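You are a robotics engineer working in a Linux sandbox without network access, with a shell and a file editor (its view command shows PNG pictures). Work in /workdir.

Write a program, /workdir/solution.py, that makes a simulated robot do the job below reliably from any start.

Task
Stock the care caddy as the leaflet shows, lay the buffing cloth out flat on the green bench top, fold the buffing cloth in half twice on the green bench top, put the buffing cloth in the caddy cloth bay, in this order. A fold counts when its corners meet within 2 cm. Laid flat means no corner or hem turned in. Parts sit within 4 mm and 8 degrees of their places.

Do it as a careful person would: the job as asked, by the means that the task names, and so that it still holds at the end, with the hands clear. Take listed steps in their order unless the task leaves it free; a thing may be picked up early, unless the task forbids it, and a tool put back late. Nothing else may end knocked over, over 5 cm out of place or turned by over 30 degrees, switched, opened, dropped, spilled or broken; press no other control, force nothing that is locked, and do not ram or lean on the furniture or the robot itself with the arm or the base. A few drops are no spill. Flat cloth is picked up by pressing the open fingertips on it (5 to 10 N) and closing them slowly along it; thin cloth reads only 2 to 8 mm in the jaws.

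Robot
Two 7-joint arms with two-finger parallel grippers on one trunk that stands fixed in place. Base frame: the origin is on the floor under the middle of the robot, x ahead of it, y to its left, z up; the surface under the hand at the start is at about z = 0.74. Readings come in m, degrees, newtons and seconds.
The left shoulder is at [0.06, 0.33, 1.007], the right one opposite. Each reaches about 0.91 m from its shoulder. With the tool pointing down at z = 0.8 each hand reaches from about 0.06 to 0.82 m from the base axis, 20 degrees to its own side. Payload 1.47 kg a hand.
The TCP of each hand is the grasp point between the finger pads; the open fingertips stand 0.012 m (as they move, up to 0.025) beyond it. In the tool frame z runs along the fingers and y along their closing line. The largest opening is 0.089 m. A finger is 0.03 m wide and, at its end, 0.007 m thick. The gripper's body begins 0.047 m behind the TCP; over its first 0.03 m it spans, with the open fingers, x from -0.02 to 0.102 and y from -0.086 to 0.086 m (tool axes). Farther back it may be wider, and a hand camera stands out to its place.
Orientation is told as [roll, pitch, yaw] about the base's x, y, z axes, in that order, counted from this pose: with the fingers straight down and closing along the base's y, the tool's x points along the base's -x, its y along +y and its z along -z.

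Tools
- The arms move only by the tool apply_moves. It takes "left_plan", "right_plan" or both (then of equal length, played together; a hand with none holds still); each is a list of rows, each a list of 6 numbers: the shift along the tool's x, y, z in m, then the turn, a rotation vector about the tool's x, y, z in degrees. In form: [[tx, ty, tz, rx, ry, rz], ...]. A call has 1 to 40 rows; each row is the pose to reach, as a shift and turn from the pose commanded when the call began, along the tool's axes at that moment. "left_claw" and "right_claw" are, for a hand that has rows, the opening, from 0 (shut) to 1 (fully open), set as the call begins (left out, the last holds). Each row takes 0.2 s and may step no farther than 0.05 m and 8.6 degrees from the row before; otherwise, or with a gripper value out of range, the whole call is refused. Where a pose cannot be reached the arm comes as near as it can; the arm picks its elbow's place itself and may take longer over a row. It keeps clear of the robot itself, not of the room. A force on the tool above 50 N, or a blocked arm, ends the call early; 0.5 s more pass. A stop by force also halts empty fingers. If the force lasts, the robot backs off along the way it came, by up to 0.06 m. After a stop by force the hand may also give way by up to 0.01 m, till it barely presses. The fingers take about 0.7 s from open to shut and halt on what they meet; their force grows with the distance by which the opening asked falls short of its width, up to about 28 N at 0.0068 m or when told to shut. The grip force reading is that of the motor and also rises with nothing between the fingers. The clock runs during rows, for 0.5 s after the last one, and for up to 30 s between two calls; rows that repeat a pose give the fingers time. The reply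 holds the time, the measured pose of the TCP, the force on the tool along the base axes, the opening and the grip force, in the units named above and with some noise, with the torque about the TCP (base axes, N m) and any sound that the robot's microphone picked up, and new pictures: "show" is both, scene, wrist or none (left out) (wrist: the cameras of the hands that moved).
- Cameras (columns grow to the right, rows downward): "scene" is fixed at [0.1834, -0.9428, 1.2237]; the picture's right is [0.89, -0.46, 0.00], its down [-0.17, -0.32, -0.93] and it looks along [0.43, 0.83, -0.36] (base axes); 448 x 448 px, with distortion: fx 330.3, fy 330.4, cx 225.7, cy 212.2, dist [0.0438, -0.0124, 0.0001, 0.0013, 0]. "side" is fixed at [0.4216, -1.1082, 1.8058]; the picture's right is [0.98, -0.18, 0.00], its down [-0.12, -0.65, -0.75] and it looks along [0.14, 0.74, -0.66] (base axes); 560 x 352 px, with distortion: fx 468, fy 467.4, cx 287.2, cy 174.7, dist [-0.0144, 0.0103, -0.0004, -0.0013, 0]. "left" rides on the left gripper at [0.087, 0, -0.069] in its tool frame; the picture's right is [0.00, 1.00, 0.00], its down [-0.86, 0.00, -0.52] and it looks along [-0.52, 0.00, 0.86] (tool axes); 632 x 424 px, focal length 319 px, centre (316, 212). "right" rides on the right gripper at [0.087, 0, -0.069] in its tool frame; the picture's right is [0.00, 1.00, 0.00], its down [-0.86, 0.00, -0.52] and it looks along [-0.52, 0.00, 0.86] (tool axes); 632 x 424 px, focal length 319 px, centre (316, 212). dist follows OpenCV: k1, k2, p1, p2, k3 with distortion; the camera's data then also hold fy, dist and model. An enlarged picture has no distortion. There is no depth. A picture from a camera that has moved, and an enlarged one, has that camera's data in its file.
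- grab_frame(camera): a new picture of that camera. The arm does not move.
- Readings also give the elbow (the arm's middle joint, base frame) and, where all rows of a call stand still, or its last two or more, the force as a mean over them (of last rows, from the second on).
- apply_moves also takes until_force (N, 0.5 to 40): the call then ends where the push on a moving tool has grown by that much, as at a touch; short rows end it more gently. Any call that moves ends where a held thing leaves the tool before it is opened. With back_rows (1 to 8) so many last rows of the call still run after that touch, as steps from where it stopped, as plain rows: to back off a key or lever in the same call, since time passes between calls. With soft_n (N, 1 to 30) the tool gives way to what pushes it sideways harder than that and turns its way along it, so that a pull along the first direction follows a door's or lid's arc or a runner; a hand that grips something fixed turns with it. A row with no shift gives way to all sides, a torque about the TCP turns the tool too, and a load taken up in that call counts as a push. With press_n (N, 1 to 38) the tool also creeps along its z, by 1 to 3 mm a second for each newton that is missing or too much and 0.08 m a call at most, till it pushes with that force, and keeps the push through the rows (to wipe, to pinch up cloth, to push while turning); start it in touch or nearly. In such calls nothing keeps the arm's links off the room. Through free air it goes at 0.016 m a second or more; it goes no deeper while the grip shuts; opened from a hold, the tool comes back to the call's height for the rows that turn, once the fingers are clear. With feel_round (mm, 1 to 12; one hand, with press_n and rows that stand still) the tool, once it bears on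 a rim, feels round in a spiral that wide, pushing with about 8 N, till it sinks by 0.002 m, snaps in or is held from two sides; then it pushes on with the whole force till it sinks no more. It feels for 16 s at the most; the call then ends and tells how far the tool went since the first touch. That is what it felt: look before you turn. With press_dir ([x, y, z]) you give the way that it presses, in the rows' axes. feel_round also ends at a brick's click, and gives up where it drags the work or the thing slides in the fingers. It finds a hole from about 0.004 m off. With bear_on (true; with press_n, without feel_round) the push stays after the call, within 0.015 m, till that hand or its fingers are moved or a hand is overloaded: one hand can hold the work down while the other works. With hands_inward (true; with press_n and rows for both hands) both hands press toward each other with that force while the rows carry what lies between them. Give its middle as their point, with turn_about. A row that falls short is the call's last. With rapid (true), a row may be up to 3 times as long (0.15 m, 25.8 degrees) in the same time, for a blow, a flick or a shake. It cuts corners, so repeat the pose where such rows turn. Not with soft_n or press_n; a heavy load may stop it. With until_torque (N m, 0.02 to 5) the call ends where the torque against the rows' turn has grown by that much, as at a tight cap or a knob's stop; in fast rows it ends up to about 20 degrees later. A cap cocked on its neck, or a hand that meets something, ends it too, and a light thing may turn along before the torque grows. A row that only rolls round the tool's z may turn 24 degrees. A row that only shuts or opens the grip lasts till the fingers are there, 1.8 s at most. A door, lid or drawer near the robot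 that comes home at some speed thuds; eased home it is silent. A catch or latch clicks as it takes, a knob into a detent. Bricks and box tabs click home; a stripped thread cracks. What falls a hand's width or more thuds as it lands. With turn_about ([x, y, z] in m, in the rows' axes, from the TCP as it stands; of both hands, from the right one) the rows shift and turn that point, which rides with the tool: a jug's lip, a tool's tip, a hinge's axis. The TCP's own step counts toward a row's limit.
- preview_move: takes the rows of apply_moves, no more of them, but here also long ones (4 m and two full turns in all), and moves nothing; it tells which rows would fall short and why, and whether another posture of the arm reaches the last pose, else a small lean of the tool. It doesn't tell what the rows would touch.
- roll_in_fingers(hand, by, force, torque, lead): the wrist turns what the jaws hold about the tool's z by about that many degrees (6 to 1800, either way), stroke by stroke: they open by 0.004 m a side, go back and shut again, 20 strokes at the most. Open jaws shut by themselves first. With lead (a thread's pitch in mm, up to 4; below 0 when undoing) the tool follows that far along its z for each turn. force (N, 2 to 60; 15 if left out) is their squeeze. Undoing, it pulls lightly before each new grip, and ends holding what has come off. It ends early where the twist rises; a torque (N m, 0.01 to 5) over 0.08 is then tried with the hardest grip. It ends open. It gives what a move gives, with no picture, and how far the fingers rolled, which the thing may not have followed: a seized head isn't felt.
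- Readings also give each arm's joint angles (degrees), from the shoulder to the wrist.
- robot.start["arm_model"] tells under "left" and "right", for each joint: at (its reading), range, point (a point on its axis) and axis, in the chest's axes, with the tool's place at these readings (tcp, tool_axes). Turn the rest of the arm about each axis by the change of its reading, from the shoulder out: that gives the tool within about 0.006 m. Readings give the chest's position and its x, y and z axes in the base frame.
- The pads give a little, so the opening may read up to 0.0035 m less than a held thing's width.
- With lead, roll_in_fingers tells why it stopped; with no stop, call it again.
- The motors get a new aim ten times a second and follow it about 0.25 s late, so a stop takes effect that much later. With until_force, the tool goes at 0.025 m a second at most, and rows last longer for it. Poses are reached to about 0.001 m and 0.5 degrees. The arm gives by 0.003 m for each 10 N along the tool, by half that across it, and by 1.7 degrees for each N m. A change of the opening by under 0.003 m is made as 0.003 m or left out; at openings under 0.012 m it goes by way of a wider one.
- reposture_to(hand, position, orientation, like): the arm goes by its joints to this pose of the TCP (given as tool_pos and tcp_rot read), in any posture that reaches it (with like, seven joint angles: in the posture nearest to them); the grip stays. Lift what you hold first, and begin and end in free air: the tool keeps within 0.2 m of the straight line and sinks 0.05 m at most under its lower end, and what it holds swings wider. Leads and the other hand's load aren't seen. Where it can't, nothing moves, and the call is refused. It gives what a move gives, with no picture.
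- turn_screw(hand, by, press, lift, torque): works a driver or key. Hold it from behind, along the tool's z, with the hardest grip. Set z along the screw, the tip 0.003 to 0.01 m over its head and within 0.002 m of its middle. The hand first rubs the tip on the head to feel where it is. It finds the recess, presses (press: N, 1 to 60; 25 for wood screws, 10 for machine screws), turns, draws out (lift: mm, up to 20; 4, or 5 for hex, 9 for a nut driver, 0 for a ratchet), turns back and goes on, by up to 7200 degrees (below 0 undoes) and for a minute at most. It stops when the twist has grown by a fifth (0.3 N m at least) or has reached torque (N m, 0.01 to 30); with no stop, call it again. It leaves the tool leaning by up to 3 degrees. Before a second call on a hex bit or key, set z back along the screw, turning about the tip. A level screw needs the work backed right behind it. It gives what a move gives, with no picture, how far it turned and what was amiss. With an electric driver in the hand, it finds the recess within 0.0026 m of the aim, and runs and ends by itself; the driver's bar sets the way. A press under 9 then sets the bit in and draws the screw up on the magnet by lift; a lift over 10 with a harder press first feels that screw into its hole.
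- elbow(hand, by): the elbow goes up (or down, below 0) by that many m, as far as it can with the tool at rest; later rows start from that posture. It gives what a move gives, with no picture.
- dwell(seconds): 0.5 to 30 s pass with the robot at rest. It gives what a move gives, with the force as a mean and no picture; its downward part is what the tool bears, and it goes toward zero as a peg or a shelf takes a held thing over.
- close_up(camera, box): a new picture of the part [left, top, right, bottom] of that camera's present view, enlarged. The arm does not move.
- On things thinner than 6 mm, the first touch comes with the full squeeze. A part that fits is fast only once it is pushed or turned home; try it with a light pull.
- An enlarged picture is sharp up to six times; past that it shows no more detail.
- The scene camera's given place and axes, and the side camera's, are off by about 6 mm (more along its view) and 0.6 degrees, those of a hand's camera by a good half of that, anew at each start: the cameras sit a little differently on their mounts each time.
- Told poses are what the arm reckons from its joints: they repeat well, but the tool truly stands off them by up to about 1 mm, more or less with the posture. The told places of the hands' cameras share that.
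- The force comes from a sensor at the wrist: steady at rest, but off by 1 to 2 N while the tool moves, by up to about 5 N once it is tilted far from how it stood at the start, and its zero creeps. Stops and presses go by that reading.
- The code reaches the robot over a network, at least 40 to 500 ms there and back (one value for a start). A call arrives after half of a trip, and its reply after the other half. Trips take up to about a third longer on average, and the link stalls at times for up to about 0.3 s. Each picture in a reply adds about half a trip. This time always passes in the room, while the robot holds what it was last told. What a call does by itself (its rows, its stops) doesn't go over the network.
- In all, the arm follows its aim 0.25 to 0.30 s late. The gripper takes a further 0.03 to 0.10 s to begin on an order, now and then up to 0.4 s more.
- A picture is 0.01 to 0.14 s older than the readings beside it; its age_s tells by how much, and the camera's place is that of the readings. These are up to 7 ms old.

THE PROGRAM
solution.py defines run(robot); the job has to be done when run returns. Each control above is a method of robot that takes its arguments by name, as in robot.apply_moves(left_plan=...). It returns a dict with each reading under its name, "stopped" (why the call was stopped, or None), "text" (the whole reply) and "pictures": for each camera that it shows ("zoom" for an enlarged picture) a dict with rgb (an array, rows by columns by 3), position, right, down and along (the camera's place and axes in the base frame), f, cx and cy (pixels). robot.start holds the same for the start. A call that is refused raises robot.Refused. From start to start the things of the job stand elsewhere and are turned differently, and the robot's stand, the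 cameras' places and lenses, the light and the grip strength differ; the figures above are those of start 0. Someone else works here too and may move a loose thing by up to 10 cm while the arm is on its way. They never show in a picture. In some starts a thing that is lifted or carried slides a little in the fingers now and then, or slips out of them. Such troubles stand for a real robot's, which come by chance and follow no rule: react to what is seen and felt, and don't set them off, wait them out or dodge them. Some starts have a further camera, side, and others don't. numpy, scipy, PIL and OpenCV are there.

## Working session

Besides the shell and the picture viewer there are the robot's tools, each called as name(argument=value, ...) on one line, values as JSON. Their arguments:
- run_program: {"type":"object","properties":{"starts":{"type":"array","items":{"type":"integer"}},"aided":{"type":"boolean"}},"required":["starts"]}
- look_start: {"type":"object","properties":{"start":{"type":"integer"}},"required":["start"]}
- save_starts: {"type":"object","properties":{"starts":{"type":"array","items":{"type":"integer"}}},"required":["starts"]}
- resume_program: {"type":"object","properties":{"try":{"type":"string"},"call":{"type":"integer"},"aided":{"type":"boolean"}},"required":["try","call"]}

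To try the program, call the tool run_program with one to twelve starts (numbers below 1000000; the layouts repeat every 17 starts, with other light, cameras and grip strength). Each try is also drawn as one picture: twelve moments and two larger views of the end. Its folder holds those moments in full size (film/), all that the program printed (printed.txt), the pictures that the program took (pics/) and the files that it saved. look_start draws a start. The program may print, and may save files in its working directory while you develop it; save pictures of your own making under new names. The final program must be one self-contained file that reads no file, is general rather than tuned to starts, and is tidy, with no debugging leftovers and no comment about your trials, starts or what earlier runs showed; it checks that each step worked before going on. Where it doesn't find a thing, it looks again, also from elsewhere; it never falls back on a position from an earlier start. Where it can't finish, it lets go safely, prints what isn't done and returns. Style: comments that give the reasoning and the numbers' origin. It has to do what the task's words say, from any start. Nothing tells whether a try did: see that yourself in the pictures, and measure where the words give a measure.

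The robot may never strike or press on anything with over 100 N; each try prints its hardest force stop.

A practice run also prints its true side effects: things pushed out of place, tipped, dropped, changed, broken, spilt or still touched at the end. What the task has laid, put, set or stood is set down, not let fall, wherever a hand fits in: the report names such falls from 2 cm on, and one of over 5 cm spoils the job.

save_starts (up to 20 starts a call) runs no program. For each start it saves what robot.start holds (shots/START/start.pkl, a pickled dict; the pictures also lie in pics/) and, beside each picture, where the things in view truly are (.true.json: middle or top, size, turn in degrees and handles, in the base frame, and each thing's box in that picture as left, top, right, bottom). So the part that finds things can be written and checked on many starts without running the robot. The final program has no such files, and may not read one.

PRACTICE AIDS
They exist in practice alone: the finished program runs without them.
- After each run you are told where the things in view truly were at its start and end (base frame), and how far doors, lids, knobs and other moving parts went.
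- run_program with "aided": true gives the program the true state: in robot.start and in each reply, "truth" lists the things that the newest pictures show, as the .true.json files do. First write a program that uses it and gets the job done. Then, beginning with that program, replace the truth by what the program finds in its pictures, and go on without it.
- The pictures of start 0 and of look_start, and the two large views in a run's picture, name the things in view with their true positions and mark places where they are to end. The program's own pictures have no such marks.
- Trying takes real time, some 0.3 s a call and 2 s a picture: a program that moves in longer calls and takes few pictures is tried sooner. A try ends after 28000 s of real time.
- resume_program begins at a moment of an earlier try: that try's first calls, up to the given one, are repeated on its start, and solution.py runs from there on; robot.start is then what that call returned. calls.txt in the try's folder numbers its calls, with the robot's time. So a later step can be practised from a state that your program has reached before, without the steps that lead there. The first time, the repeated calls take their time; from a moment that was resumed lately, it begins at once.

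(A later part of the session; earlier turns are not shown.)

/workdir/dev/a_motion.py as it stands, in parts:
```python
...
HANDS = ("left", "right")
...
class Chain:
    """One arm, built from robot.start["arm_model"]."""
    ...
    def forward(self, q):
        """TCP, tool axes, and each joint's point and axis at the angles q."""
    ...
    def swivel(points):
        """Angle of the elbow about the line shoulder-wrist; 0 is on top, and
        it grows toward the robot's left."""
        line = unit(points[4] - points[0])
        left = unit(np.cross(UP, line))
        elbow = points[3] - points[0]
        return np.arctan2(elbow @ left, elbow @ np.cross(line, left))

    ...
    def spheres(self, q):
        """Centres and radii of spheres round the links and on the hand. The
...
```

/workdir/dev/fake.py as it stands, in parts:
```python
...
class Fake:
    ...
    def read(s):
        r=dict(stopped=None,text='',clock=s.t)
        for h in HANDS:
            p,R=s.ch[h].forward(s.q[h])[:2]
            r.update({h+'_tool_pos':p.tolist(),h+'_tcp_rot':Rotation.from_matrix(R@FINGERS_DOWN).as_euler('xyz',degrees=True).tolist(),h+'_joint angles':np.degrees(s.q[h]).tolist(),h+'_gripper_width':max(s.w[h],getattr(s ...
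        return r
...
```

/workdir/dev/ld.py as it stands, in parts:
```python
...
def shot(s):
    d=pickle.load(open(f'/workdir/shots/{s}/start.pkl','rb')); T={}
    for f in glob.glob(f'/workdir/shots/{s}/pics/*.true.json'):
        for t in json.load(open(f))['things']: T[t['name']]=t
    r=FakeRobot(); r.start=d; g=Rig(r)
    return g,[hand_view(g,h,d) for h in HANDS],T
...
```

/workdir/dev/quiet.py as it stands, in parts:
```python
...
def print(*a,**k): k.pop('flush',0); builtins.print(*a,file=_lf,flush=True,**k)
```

```bash
cd /workdir && python3 - <<'E'
exec(open('/workdir/dev/ld.py').read())
import re
g,v,T=shot(5)
for J in ([[46.0, 42.0, -58.0, 114.0, 57.0, 58.0, -133.0], [47.0, 11.0, 4.0, 81.0, -8.0, 70.0, 39.0]],[[44.0, 36.0, -49.0, 116.0, 39.0, 46.0, 61.0], [57.0, 10.0, -7.0, 81.0, -7.0, 70.0, 22.0]]):
    J=dict(zip(HANDS,np.radians(J)))
    for h in HANDS:
        p,r,pts,ax=g.chain[h].forward(J[h]); print(h,p,'z',r[:,2],'x',r[:,0],'elbow',pts[3],'wrist',pts[4],'sw',np.degrees(Chain.swivel(pts)))
    (l,lr),(r_,rr)=[g.chain[h].spheres(J[h]) for h in HANDS]
    D=cdist(l,r_)-lr[:,None]-rr; i,j=np.unravel_index(D.argmin(),D.shape); print(D.min(),i,j,l[i],r_[j])
E
grep -h -B3 -A1 "did not get" runs/117_start1{09,14,15}/log.txt | cut -c1-230; sed -n '384,388p' runs/117_start107/calls.txt; grep -h -B4 "no hand can get its" runs/117_start114/log.txt | cut -c1-230;  grep -h -B4 "arms have no clear" runs/117_start1*/log.txt | cut -c1-230
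python3 - <<'E'
import glob,re,numpy as np
for d in sorted(glob.glob('/workdir/runs/117_*')):
    L=open(d+'/log.txt').read().split('\n'); out=[]; end=None
    for l in L:
        if ' laid l' in l and ' r[' in l: end=int(re.search(r' r\[(\d+)',l)[1])
        if 'LOOK' in l:
            m=re.search(r'folds=None open=([\d.]+).*truth (\[\[.*?\]\])',l)
            if m and end and .84<float(m[1])<.93: x=np.sort(np.array(eval(m[2]))[:,0]); out.append((end,int(x[0]-end+250),int(x[1]-end+250)))
            end=None
    print(d[-3:],[l for l in L if l.startswith('cad')][0][:40],out)
E
```

```text
left [0.57 0.35 0.78] z [ 0.01 -0.19 -0.98] x [ 0.01 -0.98  0.19] elbow [0.24 0.21 1.21] wrist [0.52 0.34 1.03] sw -34.629530045293436
right [0.46 0.12 1.14] z [ 0.29  0.17 -0.94] x [0.93 0.2  0.32] elbow [ 0.13 -0.25  1.28] wrist [0.35 0.02 1.35] sw -0.9693925303955298
0.08870679822024087 3 90 [0.35 0.29 1.16] [0.42 0.18 1.18]
left [0.57 0.35 0.78] z [-0.01 -0.01 -1.  ] x [ 0.01  1.   -0.01] elbow [0.23 0.22 1.22] wrist [0.51 0.31 1.03] sw -26.354426662636282
right [0.46 0.12 1.15] z [ 0.31  0.16 -0.94] x [0.81 0.46 0.35] elbow [ 0.12 -0.25  1.29] wrist [0.34 0.02 1.36] sw 1.5310276766654272
0.09071056150490626 4 68 [0.42 0.28 1.09] [0.46 0.16 1.15]
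#575 t=1161 join [465, 200, 742] [272]
   ARMS 0.04 [[43.0, 49.0, -63.0, 112.0, 55.0, 56.0, 42.0], [70.0, 12.0, -18.0, 77.0, -12.0, 80.0, 52.0]]
   ! 579 right hand out of reach, approached as far as the arm can: row 1 (row 1: the arm would meet the other arm; short by 0.02 m and 5.0 degrees)
With the cloth: the right hand did not get to [0.5 0.1 0.9].
#590 t=1188 LOOK folds=None open=0.45 whole=True bay=0 neat=0 sides [319, 148, 326, 118] stray 30 mid [550, 294] truth [[538, 466, 742], [468, 199, 750], [487, 137, 748], [506, 423, 741]] 0.45 0.776 apart 
--
#341 t=736 laid r[397, 232, 756] yaw270 ln0 sw-5 F[0.0, 7.2, 0.3] w2.7
   ARMS 0.035 [[62.0, 40.0, -83.0, 144.0, 59.0, 48.0, 23.0], [46.0, 9.0, 12.0, 76.0, -8.0, 86.0, 21.0]]
   ! 346 stopped in row 13 (left hand): the arm was blocked (arm near the other arm); the commanded pose is now the measured one
With the cloth: the right hand did not get to [0.4 0.2 1.2].
#356 t=766 LOOK folds=None open=0.78 whole=True bay=0 neat=0 sides [298, 236, 285, 229] stray 6 mid [482, 350] truth [[416, 503, 745], [410, 223, 743], [592, 196, 742], [602, 482, 752]] 0.78 0.756 apart 
--
#682 t=1397 join [453, 233, 742] [9]
   ARMS 0.05 [[44.0, 43.0, -60.0, 117.0, 50.0, 50.0, -54.0], [46.0, 21.0, 9.0, 63.0, -13.0, 79.0, 30.0]]
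   ! 684 right hand out of reach, approached as far as the arm can: row 1 (row 1: the arm would meet the other arm; short by 0.03 m and 3.0 degrees)
With the cloth: the right hand did not get to [0.5 0.2 0.9].
#694 t=1421 LOOK folds=None open=0.27 whole=True bay=0 neat=0 sides [268, 161, 183, 74] stray 28 mid [524, 327] truth [[547, 435, 741], [574, 267, 748], [437, 289, 763], [535, 261, 741]] 0.27 0.795 apart 
384 701.6 s apply_moves
385 702.8 s apply_moves
386 706.3 s apply_moves
387 707.7 s apply_moves
388 708.9 s apply_moves
#232 t=478 LOOK folds=None open=0.34 whole=False bay=0 neat=0 sides [207, 148, 252, 116] stray 29 mid [418, 419] truth [[528, 461, 744], [455, 404, 743], [450, 335, 741], [377, 371, 754]] 0.33 0.781 apart 
#232 t=478 drawn l[448, 531, 756] yaw170 ln0 sw-36 F[0.4, -0.4, 0.1] w3.5 [4, 246, 246] [63, 215, 212] [156, 208, 170]
#232 t=478 join [426, 285, 742] [4]
#238 t=505 shut r[424, 328, 749] yaw130 ln30 sw-14 F[0.4, 0.1, 3.0] w4.1
With the cloth: no hand can get its camera over the cloth.
#564 t=1134 LOOK folds=None open=0.98 whole=False bay=0 neat=0 sides [294, 290, 290, 295] stray 20 mid [462, 371] truth [[327, 524, 743], [314, 235, 741], [603, 219, 742], [614, 506, 757]] 0.98 0.757 apart 
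#564 t=1134 chose [323, 524, 742] [313, 233, 742] [705, 901] [0, 1, 308]
#572 t=1153 shut r[348, 246, 741] yaw264 ln1 sw-2 F[-1.1, -0.3, 7.6] w2.7 l[356, 506, 742] yaw267 ln1 sw-34 F[0.6, -0.5, 6.8] w2.7
#574 t=1158 stretched l[318, 413, 1015] yaw270 ln1 sw-62 F[0.2, -2.3, -0.1] w2.7 r[318, 146, 1013] yaw270 ln1 sw-2 F[-0.1, 1.7, -0.4] w2.7
With the cloth: the arms have no clear way with the cloth.
--
#649 t=1280 LOOK folds=None open=0.36 whole=False bay=0 neat=0 sides [165, 161, 257, 178] stray 18 mid [555, 214] truth [[546, 154, 744], [541, 205, 758], [693, 297, 741], [558, 136, 756]] 0.4 0.781 apart 
#649 t=1280 drawn l[598, 330, 756] yaw170 ln0 sw-25 F[-0.2, 0.1, 0.1] w2.8 [395, 224, 224] [19, 240, 227] [202, 238, 185] [11, 242, 196]
#649 t=1280 join [584, 106, 742] [395]
#655 t=1294 shut r[577, 137, 744] yaw131 ln1 sw-1 F[0.5, 0.9, 2.5] w2.0
With the cloth: the arms have no clear way with the cloth.
102 cad [ 530.7 -202.5    0.4] 0.06 [] 0.285 [(568, 18, 21), (568, 16, 78), (567, 21, 22), (568, 11, 33)]
103 cad [ 633.6 -202.3   -0.4] 0.06 [] 0.390 [(673, 17, 34), (673, 13, 36), (673, 17, 21), (673, 6, 41)]
104 cad [ 581.6 -200.3   -0.1] 0.12 [] 0.335 [(619, 4, 25), (618, 15, 39), (618, 23, 32)]
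107 cad [ 531.9 -152.9    0. ] 0.07 [] 0.290 [(573, 15, 16)]
109 cad [ 531.  -102.1    0.2] 0.09 [] 0.285 []
110 cad [ 581.5 -151.2   -0.1] 0.05 [] 0.335 [(618, 18, 29), (617, 28, 67), (619, 30, 32)]
112 cad [ 680.9 -201.1   -0.1] 0.05 [] 0.435 [(718, 14, 26), (718, 32, 35)]
113 cad [ 631.8 -100.6  359.4] 0.08 [] 0.385 [(667, 13, 19), (667, 13, 25)]
114 cad [531.3  -1.1   0.6] 0.08 ['polish']  [(538, 6, 24)]
115 cad [ 631.8 -101.6  360.3] 0.06 [] 0.390 [(672, 12, 35), (672, 23, 24), (673, 31, 37)]
117 cad [ 485.  -151.5  359.6] 0.07 [] 0.245 [(540, 28, 33)]
118 cad [ 683.2 -201.3   -0.2] 0.07 [] 0.435 [(717, 22, 35), (719, 19, 19), (718, 18, 31), (720, -17, 42)]
```

```bash
cd /workdir && grep -A14 "^#518 .*LOOK" runs/117_start113/log.txt | cut -c1-240; echo; grep -A8 "^#756 .*LOOK" runs/117_start113/log.txt | cut -c1-240; echo; sed -n 60,135p runs/117_start107/log.txt | cut -c1-215
```

```text
#518 t=885 LOOK folds=1 open=0.52 whole=True bay=0 neat=0 sides [310, 156, 294, 145] stray 19 mid [497, 265] truth [[452, 109, 741], [428, 402, 742], [432, 416, 741], [423, 124, 748]] 0.53 0.755 apart 33
#518 t=885 chose [433, 420, 744] [419, 128, 744] [1000, 1000] [0, 1, 338]
#524 t=902 shut r[453, 133, 743] yaw268 ln0 sw2 F[0.2, 0.2, 2.5] w6.6 l[463, 403, 744] yaw260 ln0 sw-32 F[0.4, -0.9, 0.7] w6.2
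#526 t=907 stretched l[418, 408, 1016] yaw270 ln0 sw-45 F[0.4, -1.6, -0.4] w6.2 r[419, 126, 1016] yaw270 ln0 sw1 F[0.1, 1.3, 0.3] w3.1
#528 t=913 laid l[667, 405, 757] yaw270 ln0 sw-45 F[0.5, -0.7, -0.2] w6.2
#536 t=924 LOOK folds=None open=0.34 whole=False bay=0 neat=0 sides [300, 80, 277, 135] stray 20 mid [632, 285] truth [[666, 109, 769], [668, 401, 748], [660, 412, 748], [657, 126, 746]] 0.4 0.775 apart 
#536 t=924 drawn r[668, 132, 759] yaw270 ln10 sw2 F[0.1, 0.2, 0.2] w3.1 [553, 294, 86] [4, 285, -17] [0, 271, -32]
#537 t=926 laid r[668, 132, 759] yaw270 ln10 sw2 F[0.3, 0.1, 0.2] w3.1
#544 t=935 LOOK folds=None open=0.49 whole=True bay=0 neat=0 sides [299, 132, 302, 151] stray 8 mid [648, 269] truth [[709, 108, 748], [729, 399, 746], [660, 411, 752], [674, 125, 755]] 0.5 0.755 apart 
#544 t=935 chose [731, 404, 742] [708, 110, 742] [937, 245] [0, -1, 230]
#552 t=953 shut r[675, 141, 748] yaw266 ln20 sw-5 F[0.3, 0.8, 3.6] w3.1 l[694, 393, 745] yaw261 ln0 sw-41 F[0.5, -0.3, 2.5] w0.0
#554 t=958 shut r[675, 141, 748] yaw266 ln20 sw-5 F[0.3, 0.9, 3.6] w3.1 l[695, 394, 745] yaw261 ln0 sw-41 F[-0.7, -0.5, 6.9] w0.0
#564 t=972 LOOK folds=None open=0.48 whole=True bay=0 neat=0 sides [302, 129, 300, 150] stray 9 mid [644, 269] truth [[698, 105, 744], [721, 398, 747], [657, 415, 748], [680, 126, 758]] 0.48 0.758 apart 
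#564 t=972 chose [575, 419, 742] [577, 115, 742] [163, 691] [0, 1, 338]
#570 t=985 shut r[611, 131, 743] yaw271 ln0 sw-1 F[0.1, 0.7, 3.0] w10.9 l[609, 400, 745] yaw270 ln0 sw-53 F[0.5, -0.5, 2.0] w10.9

#756 t=1335 LOOK folds=1 open=0.52 whole=True bay=0 neat=0 sides [148, 311, 150, 296] stray 16 mid [503, 265] truth [[457, 107, 743], [430, 401, 742], [433, 416, 742], [436, 121, 753]] 0.53 0.755 apart 27
#756 t=1335 chose [434, 419, 744] [430, 123, 744] [1000, 1000] [0, 1, 338]
#764 t=1354 shut r[463, 136, 742] yaw271 ln0 sw-2 F[-0.5, 0.9, 2.4] w3.5 l[466, 403, 744] yaw262 ln0 sw-29 F[0.9, -0.9, 2.8] w6.2
#766 t=1358 stretched l[419, 404, 1017] yaw270 ln0 sw-44 F[1.0, -1.2, -0.5] w5.9 r[417, 127, 1015] yaw270 ln0 sw-2 F[-0.1, 0.8, -0.2] w3.5
#768 t=1366 laid l[668, 400, 756] yaw270 ln0 sw-42 F[1.4, -0.8, -0.3] w5.9
#776 t=1376 LOOK folds=None open=0.31 whole=False bay=0 neat=0 sides [283, 70, 270, 138] stray 22 mid [634, 286] truth [[662, 109, 783], [669, 399, 749], [661, 406, 746], [656, 121, 747]] 0.39 0.785 apart 
#776 t=1376 drawn r[667, 133, 758] yaw271 ln10 sw-4 F[0.1, 0.2, -0.1] w3.5 [690, 283, 86] [2, 276, -19] [8, 267, -33]
#777 t=1378 laid r[667, 133, 758] yaw271 ln10 sw-4 F[0.1, 0.2, -0.4] w3.5
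#784 t=1387 LOOK folds=None open=0.50 whole=True bay=0 neat=0 sides [303, 141, 296, 150] stray 7 mid [653, 262] truth [[727, 109, 746], [725, 398, 753], [661, 405, 748], [682, 118, 756]] 0.51 0.756 apart 

#241 t=412 LOOK folds=None open=1.00 whole=True bay=0 neat=1 sides [297, 293, 289, 296] stray 5 mid [512, 211] truth [[655, 69, 752], [659, 353, 751], [370, 359, 745], [365, 65, 741]] 0.99 0.756 apart 
#241 t=412 shift [-43, 0, 0] [1]
#252 t=427 LOOK folds=None open=0.99 whole=True bay=0 neat=1 sides [292, 297, 293, 290] stray 4 mid [471, 212] truth [[617, 71, 751], [616, 356, 751], [328, 358, 746], [326, 64, 741]] 0.98 0.755 apart 
#252 t=427 fold [-1]
#258 t=445 shut l[471, 342, 741] yaw270 ln0 sw-39 F[-1.0, -0.8, 7.3] w2.9 r[474, 83, 741] yaw271 ln0 sw-4 F[-1.0, 0.4, 7.0] w2.9
#260 t=451 laid l[462, 343, 756] yaw270 ln0 sw-36 F[0.1, -0.2, 0.0] w2.3 r[462, 83, 756] yaw270 ln0 sw-4 F[-0.8, -0.1, 0.1] w2.9
#270 t=465 LOOK folds=1 open=0.51 whole=True bay=0 neat=1 sides [302, 148, 300, 146] stray 9 mid [426, 218] truth [[343, 75, 741], [363, 368, 741], [374, 375, 744], [340, 81, 742]] 0.52 0.753 apart 13
#273 t=474 again [-86, -90]
#281 t=485 ridge l[482, 214, 738] yaw175 ln15 sw-48 F[-0.9, 0.9, 17.6] w40.0
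#284 t=499 shut l[483, 214, 745] yaw175 ln15 sw-48 F[0.8, 0.7, 5.9] w7.3
#286 t=506 laid l[474, 185, 771] yaw90 ln16 sw-35 F[-0.2, -0.2, -0.6] w6.5
#296 t=522 LOOK folds=2 open=0.27 whole=True bay=0 neat=0 sides [181, 162, 140, 143] stray 27 mid [420, 221] truth [[317, 243, 741], [342, 280, 741], [353, 284, 741], [328, 259, 741]] 0.28 0.765 apart 55
#298 t=528 trail [381, 123, 748] [0, 99, 2]
#303 t=543 shut l[395, 160, 744] yaw158 ln0 sw-50 F[0.3, -0.6, 2.8] w3.6
#304 t=549 trailed l[452, 379, 755] yaw170 ln0 sw-35 F[-0.2, -0.3, 0.9] w3.1
#308 t=554 LOOK folds=None open=0.26 whole=False bay=0 neat=0 sides [125, 244, 103, 212] stray 34 mid [445, 263] truth [[355, 357, 743], [386, 195, 743], [387, 219, 741], [437, 390, 741]] 0.28 0.771 apart 
#308 t=554 drawn l[453, 378, 755] yaw170 ln0 sw-35 F[-0.3, -0.2, 0.6] w3.1 [442, 241, 230] [5, 199, 194] [20, 171, 164]
#308 t=554 join [503, 143, 742] [442]
#315 t=569 shut r[479, 176, 744] yaw147 ln1 sw-1 F[-1.5, 1.3, 2.5] w3.1
#317 t=574 stretched l[323, 300, 1016] yaw123 ln0 sw-54 F[-0.1, -2.0, 0.0] w2.3 r[324, 80, 1017] yaw135 ln0 sw-0 F[-1.0, 1.7, -0.2] w3.1
#319 t=580 laid l[534, 295, 756] yaw123 ln1 sw-32 F[-0.1, -1.3, 0.6] w2.3
#326 t=588 LOOK folds=None open=0.39 whole=False bay=0 neat=0 sides [347, 398, 16, 162] stray 62 mid [489, 208] truth [[416, 313, 741], [467, 29, 741], [452, 46, 741], [453, 328, 741]] 0.43 0.782 apart 
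#326 t=588 drawn r[532, 77, 756] yaw135 ln0 sw0 F[-0.6, 0.1, -0.1] w3.1 [913, 263, 114] [5, 263, 74] [1, 241, -34]
#326 t=588 join [418, 314, 742] [913]
#334 t=604 shut l[452, 300, 743] yaw269 ln0 sw-41 F[0.0, -0.2, 1.6] w10.9
#340 t=612 LOOK folds=None open=0.38 whole=False bay=0 neat=0 sides [352, 328, 35, 154] stray 60 mid [489, 212] truth [[418, 315, 741], [466, 31, 741], [452, 46, 741], [450, 333, 741]] 0.43 0.779 apart 
#340 t=612 drawn r[532, 78, 752] yaw135 ln0 sw-0 F[-0.8, 0.0, 0.0] w3.1 [947, 263, 112] [37, 268, 78] [25, 240, -34]
#340 t=612 join [420, 316, 742] [947]
#346 t=623 shut l[454, 310, 742] yaw273 ln0 sw-40 F[-0.5, -0.3, 2.8] w10.4
#348 t=629 stretched l[323, 360, 1017] yaw270 ln0 sw-51 F[-0.3, -2.0, 0.5] w10.4 r[323, 79, 1017] yaw110 ln0 sw-0 F[-1.0, 2.0, -0.2] w3.1
#350 t=634 laid l[573, 356, 756] yaw270 ln0 sw-34 F[-0.2, -1.7, 0.3] w10.4
#358 t=644 LOOK folds=None open=0.46 whole=False bay=0 neat=0 sides [261, 242, 143, 200] stray 23 mid [517, 204] truth [[572, 350, 746], [485, 86, 743], [496, 71, 743], [382, 247, 743]] 0.49 0.78 apart 
#358 t=644 drawn r[573, 77, 754] yaw109 ln0 sw1 F[-0.9, 0.4, -0.1] w3.1 [990, 254, 189] [959, 276, -3] [408, 270, -44]
#359 t=654 laid r[573, 77, 755] yaw109 ln0 sw1 F[-0.6, 0.4, 0.0] w3.1
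#366 t=664 LOOK folds=None open=0.52 whole=True bay=0 neat=0 sides [266, 325, 153, 221] stray 57 mid [558, 178] truth [[560, 343, 747], [555, 66, 743], [566, 54, 742], [407, 190, 743]] 0.52 0.776 apart 
#366 t=664 chose [407, 189, 742] [604, 32, 742] [985, 270] [0, 1, 338]
#375 t=680 shut r[596, 78, 746] yaw141 ln10 sw-2 F[-0.6, 0.7, 2.7] w3.1 l[450, 191, 744] yaw132 ln10 sw-55 F[0.1, -0.2, 3.0] w2.3
#377 t=689 stretched l[323, 352, 1022] yaw92 ln15 sw-35 F[-0.1, -2.1, 0.6] w2.3 r[323, 89, 1021] yaw88 ln15 sw-0 F[-0.8, 1.9, -0.5] w2.9
#381 t=697 laid r[573, 89, 758] yaw90 ln10 sw6 F[-0.5, 1.4, 0.4] w2.9
   ARMS 0.056 [[46.0, 42.0, -58.0, 114.0, 57.0, 58.0, -133.0], [47.0, 11.0, 4.0, 81.0, -8.0, 70.0, 39.0]]
   ! 386 stopped in row 15 (left hand): the arm was blocked (arm near the other arm); the commanded pose is now the measured one
With the cloth: the right hand did not get to [0.4 0.1 1.2].
#396 t=724 LOOK folds=None open=0.43 whole=True bay=0 neat=0 sides [253, 360, 190, 191] stray 65 mid [537, 220] truth [[396, 219, 749], [652, 134, 741], [607, 157, 758], [564, 376, 741]] 0.43 0.79 apart 
#396 t=724 chose [395, 218, 742] [580, 63, 742] [905, 3] [0, 1, 338]
#405 t=752 shut r[605, 91, 744] yaw320 ln0 sw-2 F[-0.8, -0.2, 2.5] w4.4 l[428, 237, 741] yaw325 ln0 sw-57 F[-0.2, -0.1, 2.9] w2.3
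#407 t=760 stretched l[323, 358, 1016] yaw270 ln0 sw-45 F[-0.4, -1.8, 0.1] w2.3 r[323, 80, 1016] yaw270 ln0 sw-0 F[-0.8, 1.4, -0.6] w3.9
#409 t=767 laid r[573, 78, 756] yaw270 ln0 sw-0 F[-0.2, 1.1, 0.7] w3.9
   ARMS 0.057 [[44.0, 36.0, -49.0, 116.0, 39.0, 46.0, 61.0], [57.0, 10.0, -7.0, 81.0, -7.0, 70.0, 22.0]]
   ! 414 stopped in row 10 (left hand): the arm was blocked (arm near the other arm); the commanded pose is now the measured one
With the cloth: the right hand did not get to [0.4 0.1 1.2].
#426 t=797 LOOK folds=None open=0.50 whole=True bay=0 neat=0 sides [253, 315, 89, 291] stray 43 mid [549, 200] truth [[549, 372, 743], [534, 90, 750], [612, 54, 769], [405, 212, 741]] 0.5 0.773 apart 
#426 t=797 chose [405, 211, 742] [618, 44, 742] [987, 4] [0, 1, 338]
#434 t=826 shut r[630, 77, 745] yaw322 ln0 sw-2 F[-1.0, -0.4, 3.3] w6.8 l[439, 227, 741] yaw319 ln0 sw-57 F[-0.3, -0.5, 3.0] w2.9
#436 t=832 stretched l[323, 330, 1017] yaw270 ln0 sw-51 F[-0.3, -2.2, 0.0] w2.9 r[323, 77, 1015] yaw270 ln0 sw-0 F[-0.8, 1.5, -0.7] w6.8
#438 t=839 laid r[573, 78, 756] yaw270 ln0 sw-0 F[-0.6, 0.7, -0.3] w6.8
#445 t=849 LOOK folds=None open=0.34 whole=False bay=0 neat=0 sides [187, 333, 143, 160] stray 24 mid [546, 215] truth [[404, 258, 741], [597, 154, 769], [641, 88, 778], [565, 343, 744]] 0.36 0.778 apart 
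#445 t=849 drawn l[573, 326, 756] yaw270 ln0 sw-32 F[-0.1, -0.3, 0.1] w2.9 [252, 198, 173] [291, 183, 169] [0, 266, -71] [0, 262, -85]
#448 t=862 laid l[573, 326, 756] yaw270 ln0 sw-32 F[-0.6, -0.3, 0.4] w2.9
#459 t=879 LOOK folds=None open=0.43 whole=True bay=0 neat=0 sides [231, 252, 88, 285] stray 30 mid [562, 217] truth [[404, 258, 741], [686, 189, 742], [688, 109, 757], [567, 340, 743]] 0.44 0.778 apart 
#459 t=879 chose [595, 350, 742] [692, 111, 742] [729, 0] [0, -1, 230]
#467 t=896 shut r[634, 139, 748] yaw292 ln20 sw1 F[-1.5, 1.3, 2.7] w7.3 l[572, 310, 744] yaw287 ln10 sw-51 F[-0.3, -0.2, 2.8] w2.9
#469 t=901 stretched l[634, 276, 1019] yaw270 ln10 sw-50 F[-0.6, -1.9, 0.8] w2.9 r[633, 91, 1020] yaw270 ln20 sw5 F[-0.9, 2.0, -0.9] w6.0
#471 t=905 laid r[403, 89, 759] yaw270 ln10 sw1 F[-0.9, -0.3, -0.4] w6.0
#478 t=915 LOOK folds=None open=0.35 whole=False bay=0 neat=0 sides [130, 203, 324, 147] stray 35 mid [402, 169] truth [[543, 200, 741], [394, 80, 741], [375, 59, 748], [404, 294, 775]] 0.37 0.778 apart 
#478 t=915 drawn l[403, 272, 759] yaw270 ln10 sw-44 F[-0.9, 0.0, 1.1] w2.9 [38, 193, -8] [0, 217, -33] [0, 257, -71] [130, 255, -107]
#480 t=921 laid l[403, 272, 759] yaw270 ln10 sw-44 F[-0.6, -0.1, 1.0] w2.9
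#490 t=936 LOOK folds=None open=0.40 whole=True bay=0 neat=0 sides [290, 55, 264, 224] stray 22 mid [396, 179] truth [[540, 207, 741], [395, 81, 741], [375, 57, 748], [365, 305, 753]] 0.4 0.776 apart 
#490 t=936 chose [353, 307, 742] [303, 38, 742] [577, 46] [0, 1, 338]
#497 t=954 shut r[339, 85, 746] yaw259 ln10 sw-1 F[-0.4, 1.1, 2.2] w6.8 l[389, 268, 749] yaw269 ln10 sw-36 F[-0.4, -1.4, 3.9] w3.1
#499 t=958 stretched l[323, 282, 1020] yaw272 ln15 sw-49 F[-0.2, -2.7, 0.6] w3.1 r[322, 89, 1020] yaw268 ln15 sw-0 F[-1.2, 2.2, -1.0] w6.5
#501 t=964 laid r[573, 88, 759] yaw270 ln10 sw0 F[-0.9, 1.7, -0.9] w6.5
#508 t=973 LOOK folds=None open=0.26 whole=False bay=0 neat=0 sides [101, 304, 108, 213] stray 26 mid [592, 181] truth [[472, 267, 752], [691, 119, 743], [671, 76, 743], [568, 312, 764]] 0.29 0.789 apart 
#508 t=973 drawn l[573, 280, 758] yaw270 ln10 sw-37 F[-0.8, -0.1, 1.1] w3.1 [941, 254, -54] [172, 246, -94] [0, 214, -97] [0, 201, -119]
#511 t=979 laid l[573, 280, 758] yaw270 ln10 sw-37 F[-0.5, 0.0, 0.7] w3.1
#521 t=994 LOOK folds=None open=0.36 whole=True bay=0 neat=0 sides [179, 284, 60, 243] stray 23 mid [600, 201] truth [[474, 270, 751], [692, 118, 744], [673, 77, 741], [646, 323, 756]] 0.37 0.771 apart 
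#521 t=994 chose [473, 271, 742] [624, 31, 742] [146, 838] [0, 1, 338]
```

```bash
cd /workdir && ls -d runs/1[01]*_start* | sed 's/_start.*//' | uniq -c | awk '$1>5' ; cat > dev/t_stat.py <<'E'
import glob,re,sys,numpy as np
rows=[]
for run in sys.argv[1:]:
  for d in sorted(glob.glob(f'/workdir/runs/{run}_*')):
    ev=[]
    for l in open(d+'/log.txt'):
        m=re.match(r'#\d+ t=(\d+) LOOK folds=(\w+) open=([\d.]+) whole=(\w+)',l)
        if m: ev.append(dict(t=int(m[1]),f=m[2],a=float(m[3]),act=None,hold=False,w=[],ok=False,d=d[-7:],n=l.split()[0]))
        elif not ev: continue
        elif ' drawn ' in l: ev[-1]['hold']=True
        elif ' chose ' in l: v=re.findall(r'\[[^\[\]]*\]',l); ev[-1]['act']='I'; ev[-1]['m']=sorted(eval(v[-2])); ev[-1]['c']=eval(v[-1])
        elif ' trail ' in l: v=eval(re.findall(r'\[[^\[\]]*\]',l)[-1]); ev[-1]['act']='T'; ev[-1]['m']=[v[1]]
        elif ' join ' in l: v=eval(re.findall(r'\[[^\[\]]*\]',l)[-1]); ev[-1]['act']='J'; ev[-1]['m']=v
        elif ' shut ' in l: ev[-1]['w']=[float(x) for x in re.findall(r' w([\d.]+)',l)]
        elif ' stretched' in l or ' trailed' in l: ev[-1]['ok']=True
    for i,e in enumerate(ev):
        if e['act'] and e['ok']:
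            nx=next((x for x in ev[i+1:] if x['a']>=0.83 and not x['hold']),None)
            e['to']=(nx['t']-e['t']) if nx else -(ev[-1]['t']-e['t']); e['next']=ev[i+1]['a'] if i+1<len(ev) else 0
            rows.append(e)
def show(name,f):
    r=[e for e in rows if f(e)]; done=[e['to'] for e in r if e['to']>0]; tot=sum(abs(e['to']) for e in r)
    print(f"{name:28s} n={len(r):3d} mean~{tot/max(len(done),1):.0f} med {np.median(done) if done else 0:.0f} cens {len(r)-len(done)} next",' '.join('%.2f'%e['next'] for e in r)[:150].replace('0.','.'))
show('T all',lambda e:e['act']=='T' and e['f']=='None')
show('T merit>.5',lambda e:e['act']=='T' and e['f']=='None' and e['m'][0]>500)
show('T merit<.5',lambda e:e['act']=='T' and e['f']=='None' and e['m'][0]<=500)
show('T thin',lambda e:e['act']=='T' and e['f']=='None' and e['w'][0]<3.8)
show('T thick',lambda e:e['act']=='T' and e['f']=='None' and e['w'][0]>=3.8)
show('T from F2',lambda e:e['act']=='T' and e['f']=='2')
show('T from F1',lambda e:e['act']=='T' and e['f']=='1')
show('I from F1',lambda e:e['act']=='I' and e['f']=='1')
for lo,hi in ((0,.6),(.6,.72),(.72,.83)):
  for a,b in ((0,100),(100,500),(500,1001)):
    show(f'I a{lo}-{hi} m{a}-{b}',lambda e:e['act']=='I' and e['f']=='None' and lo<=e['a']<hi and a<=e['m'][0]<b)
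show('I small, thick',lambda e:e['act']=='I' and e['a']<.6 and max(e['w'])>3.8)
show('I small, thin',lambda e:e['act']=='I' and e['a']<.6 and max(e['w'])<=3.8)
show('I<',lambda e:e['act']=='I' and e['c'][1]<0)
for a,b in ((0,100),(100,500),(500,1001)): show(f'J m{a}-{b}',lambda e:e['act']=='J' and a<=e['m'][0]<b)
show('J thick',lambda e:e['act']=='J' and e['w'][0]>3.8)
show('J thin',lambda e:e['act']=='J' and e['w'][0]<=3.8)
E
python3 dev/t_stat.py 117
```

```text
     12 runs/100
     12 runs/101
     12 runs/114
     12 runs/117
T all                        n= 37 mean~315 med 253 cens 7 next .20 .25 .37 .12 .30 .22 .35 .18 .28 .31 .39 .24 .41 .29 .34 .57 .07 .29 .30 .44 .27 .36 .38 .37 .34 .41 .22 .24 .27 .34 
T merit>.5                   n= 17 mean~288 med 199 cens 4 next .28 .31 .39 .24 .41 .29 .34 .57 .29 .30 .44 .27 .41 .24 .34 .43 .36
T merit<.5                   n= 20 mean~335 med 260 cens 3 next .20 .25 .37 .12 .30 .22 .35 .18 .07 .36 .38 .37 .34 .22 .27 .27 .33 .39 .18 .32
T thin                       n= 20 mean~324 med 224 cens 6 next .22 .35 .28 .39 .24 .41 .29 .34 .57 .29 .30 .44 .36 .37 .41 .24 .27 .33 .43 .36
T thick                      n= 17 mean~307 med 264 cens 1 next .20 .25 .37 .12 .30 .18 .31 .07 .27 .38 .34 .22 .34 .27 .39 .18 .32
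T from F2                    n= 16 mean~386 med 174 cens 4 next .55 .36 .33 .54 .33 .26 .18 .26 .57 .16 .48 .39 .48 .29 .49 .31
T from F1                    n=  1 mean~138 med 138 cens 0 next .25
I from F1                    n=  2 mean~302 med 172 cens 1 next .34 .31
I a0-0.6 m0-100              n= 14 mean~293 med 282 cens 3 next .67 .74 .50 .34 .35 .26 .69 .40 .32 .52 .25 .54 .34 .60
I a0-0.6 m100-500            n=  9 mean~226 med 171 cens 1 next .79 .43 .26 .40 .37 .43 .62 .64 .78
I a0-0.6 m500-1001           n=  5 mean~444 med 195 cens 3 next .88 .42 .54 .39 .60
I a0.6-0.72 m0-100           n=  2 mean~446 med 0 cens 2 next .60 .41
I a0.6-0.72 m100-500         n=  4 mean~210 med 116 cens 0 next .90 .73 .72 .46
I a0.6-0.72 m500-1001        n=  4 mean~109 med 48 cens 0 next .88 .84 .73 .91
I a0.72-0.83 m0-100          n=  4 mean~269 med 179 cens 1 next .73 .76 .58 .70
I a0.72-0.83 m100-500        n=  3 mean~117 med 74 cens 0 next .77 .88 .89
I a0.72-0.83 m500-1001       n=  5 mean~81 med 51 cens 0 next .92 .71 .80 .88 .91
I small, thick               n= 17 mean~308 med 231 cens 6 next .67 .50 .34 .35 .26 .26 .54 .39 .60 .37 .43 .34 .62 .31 .64 .52 .25
I small, thin                n= 13 mean~257 med 191 cens 2 next .74 .88 .79 .43 .69 .42 .40 .40 .32 .78 .54 .34 .60
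I<                           n=  9 mean~290 med 190 cens 2 next .35 .39 .43 .46 .58 .78 .80 .70 .60
J m0-100                     n= 14 mean~229 med 103 cens 5 next .46 .62 .44 .61 .37 .45 .39 .46 .30 .54 .42 .78 .81 .73
J m100-500                   n=  8 mean~287 med 250 cens 0 next .61 .26 .83 .39 .49 .32 .31 .47
J m500-1001                  n= 44 mean~219 med 113 cens 6 next .20 .47 .60 .87 .66 .56 .48 .86 .38 .59 .44 .87 .58 .55 .46 .48 .98 .61 .86 .62 .85 .73 .45 .61 .86 .42 .52 .24 .46 .73 
J thick                      n=  5 mean~324 med 308 cens 0 next .46 .46 .46 .36 .47
J thin                       n= 61 mean~221 med 108 cens 11 next .20 .47 .60 .61 .87 .66 .26 .56 .48 .86 .38 .59 .44 .62 .87 .58 .44 .83 .55 .39 .61 .48 .49 .98 .37 .45 .61 .86 .32 .62 
```

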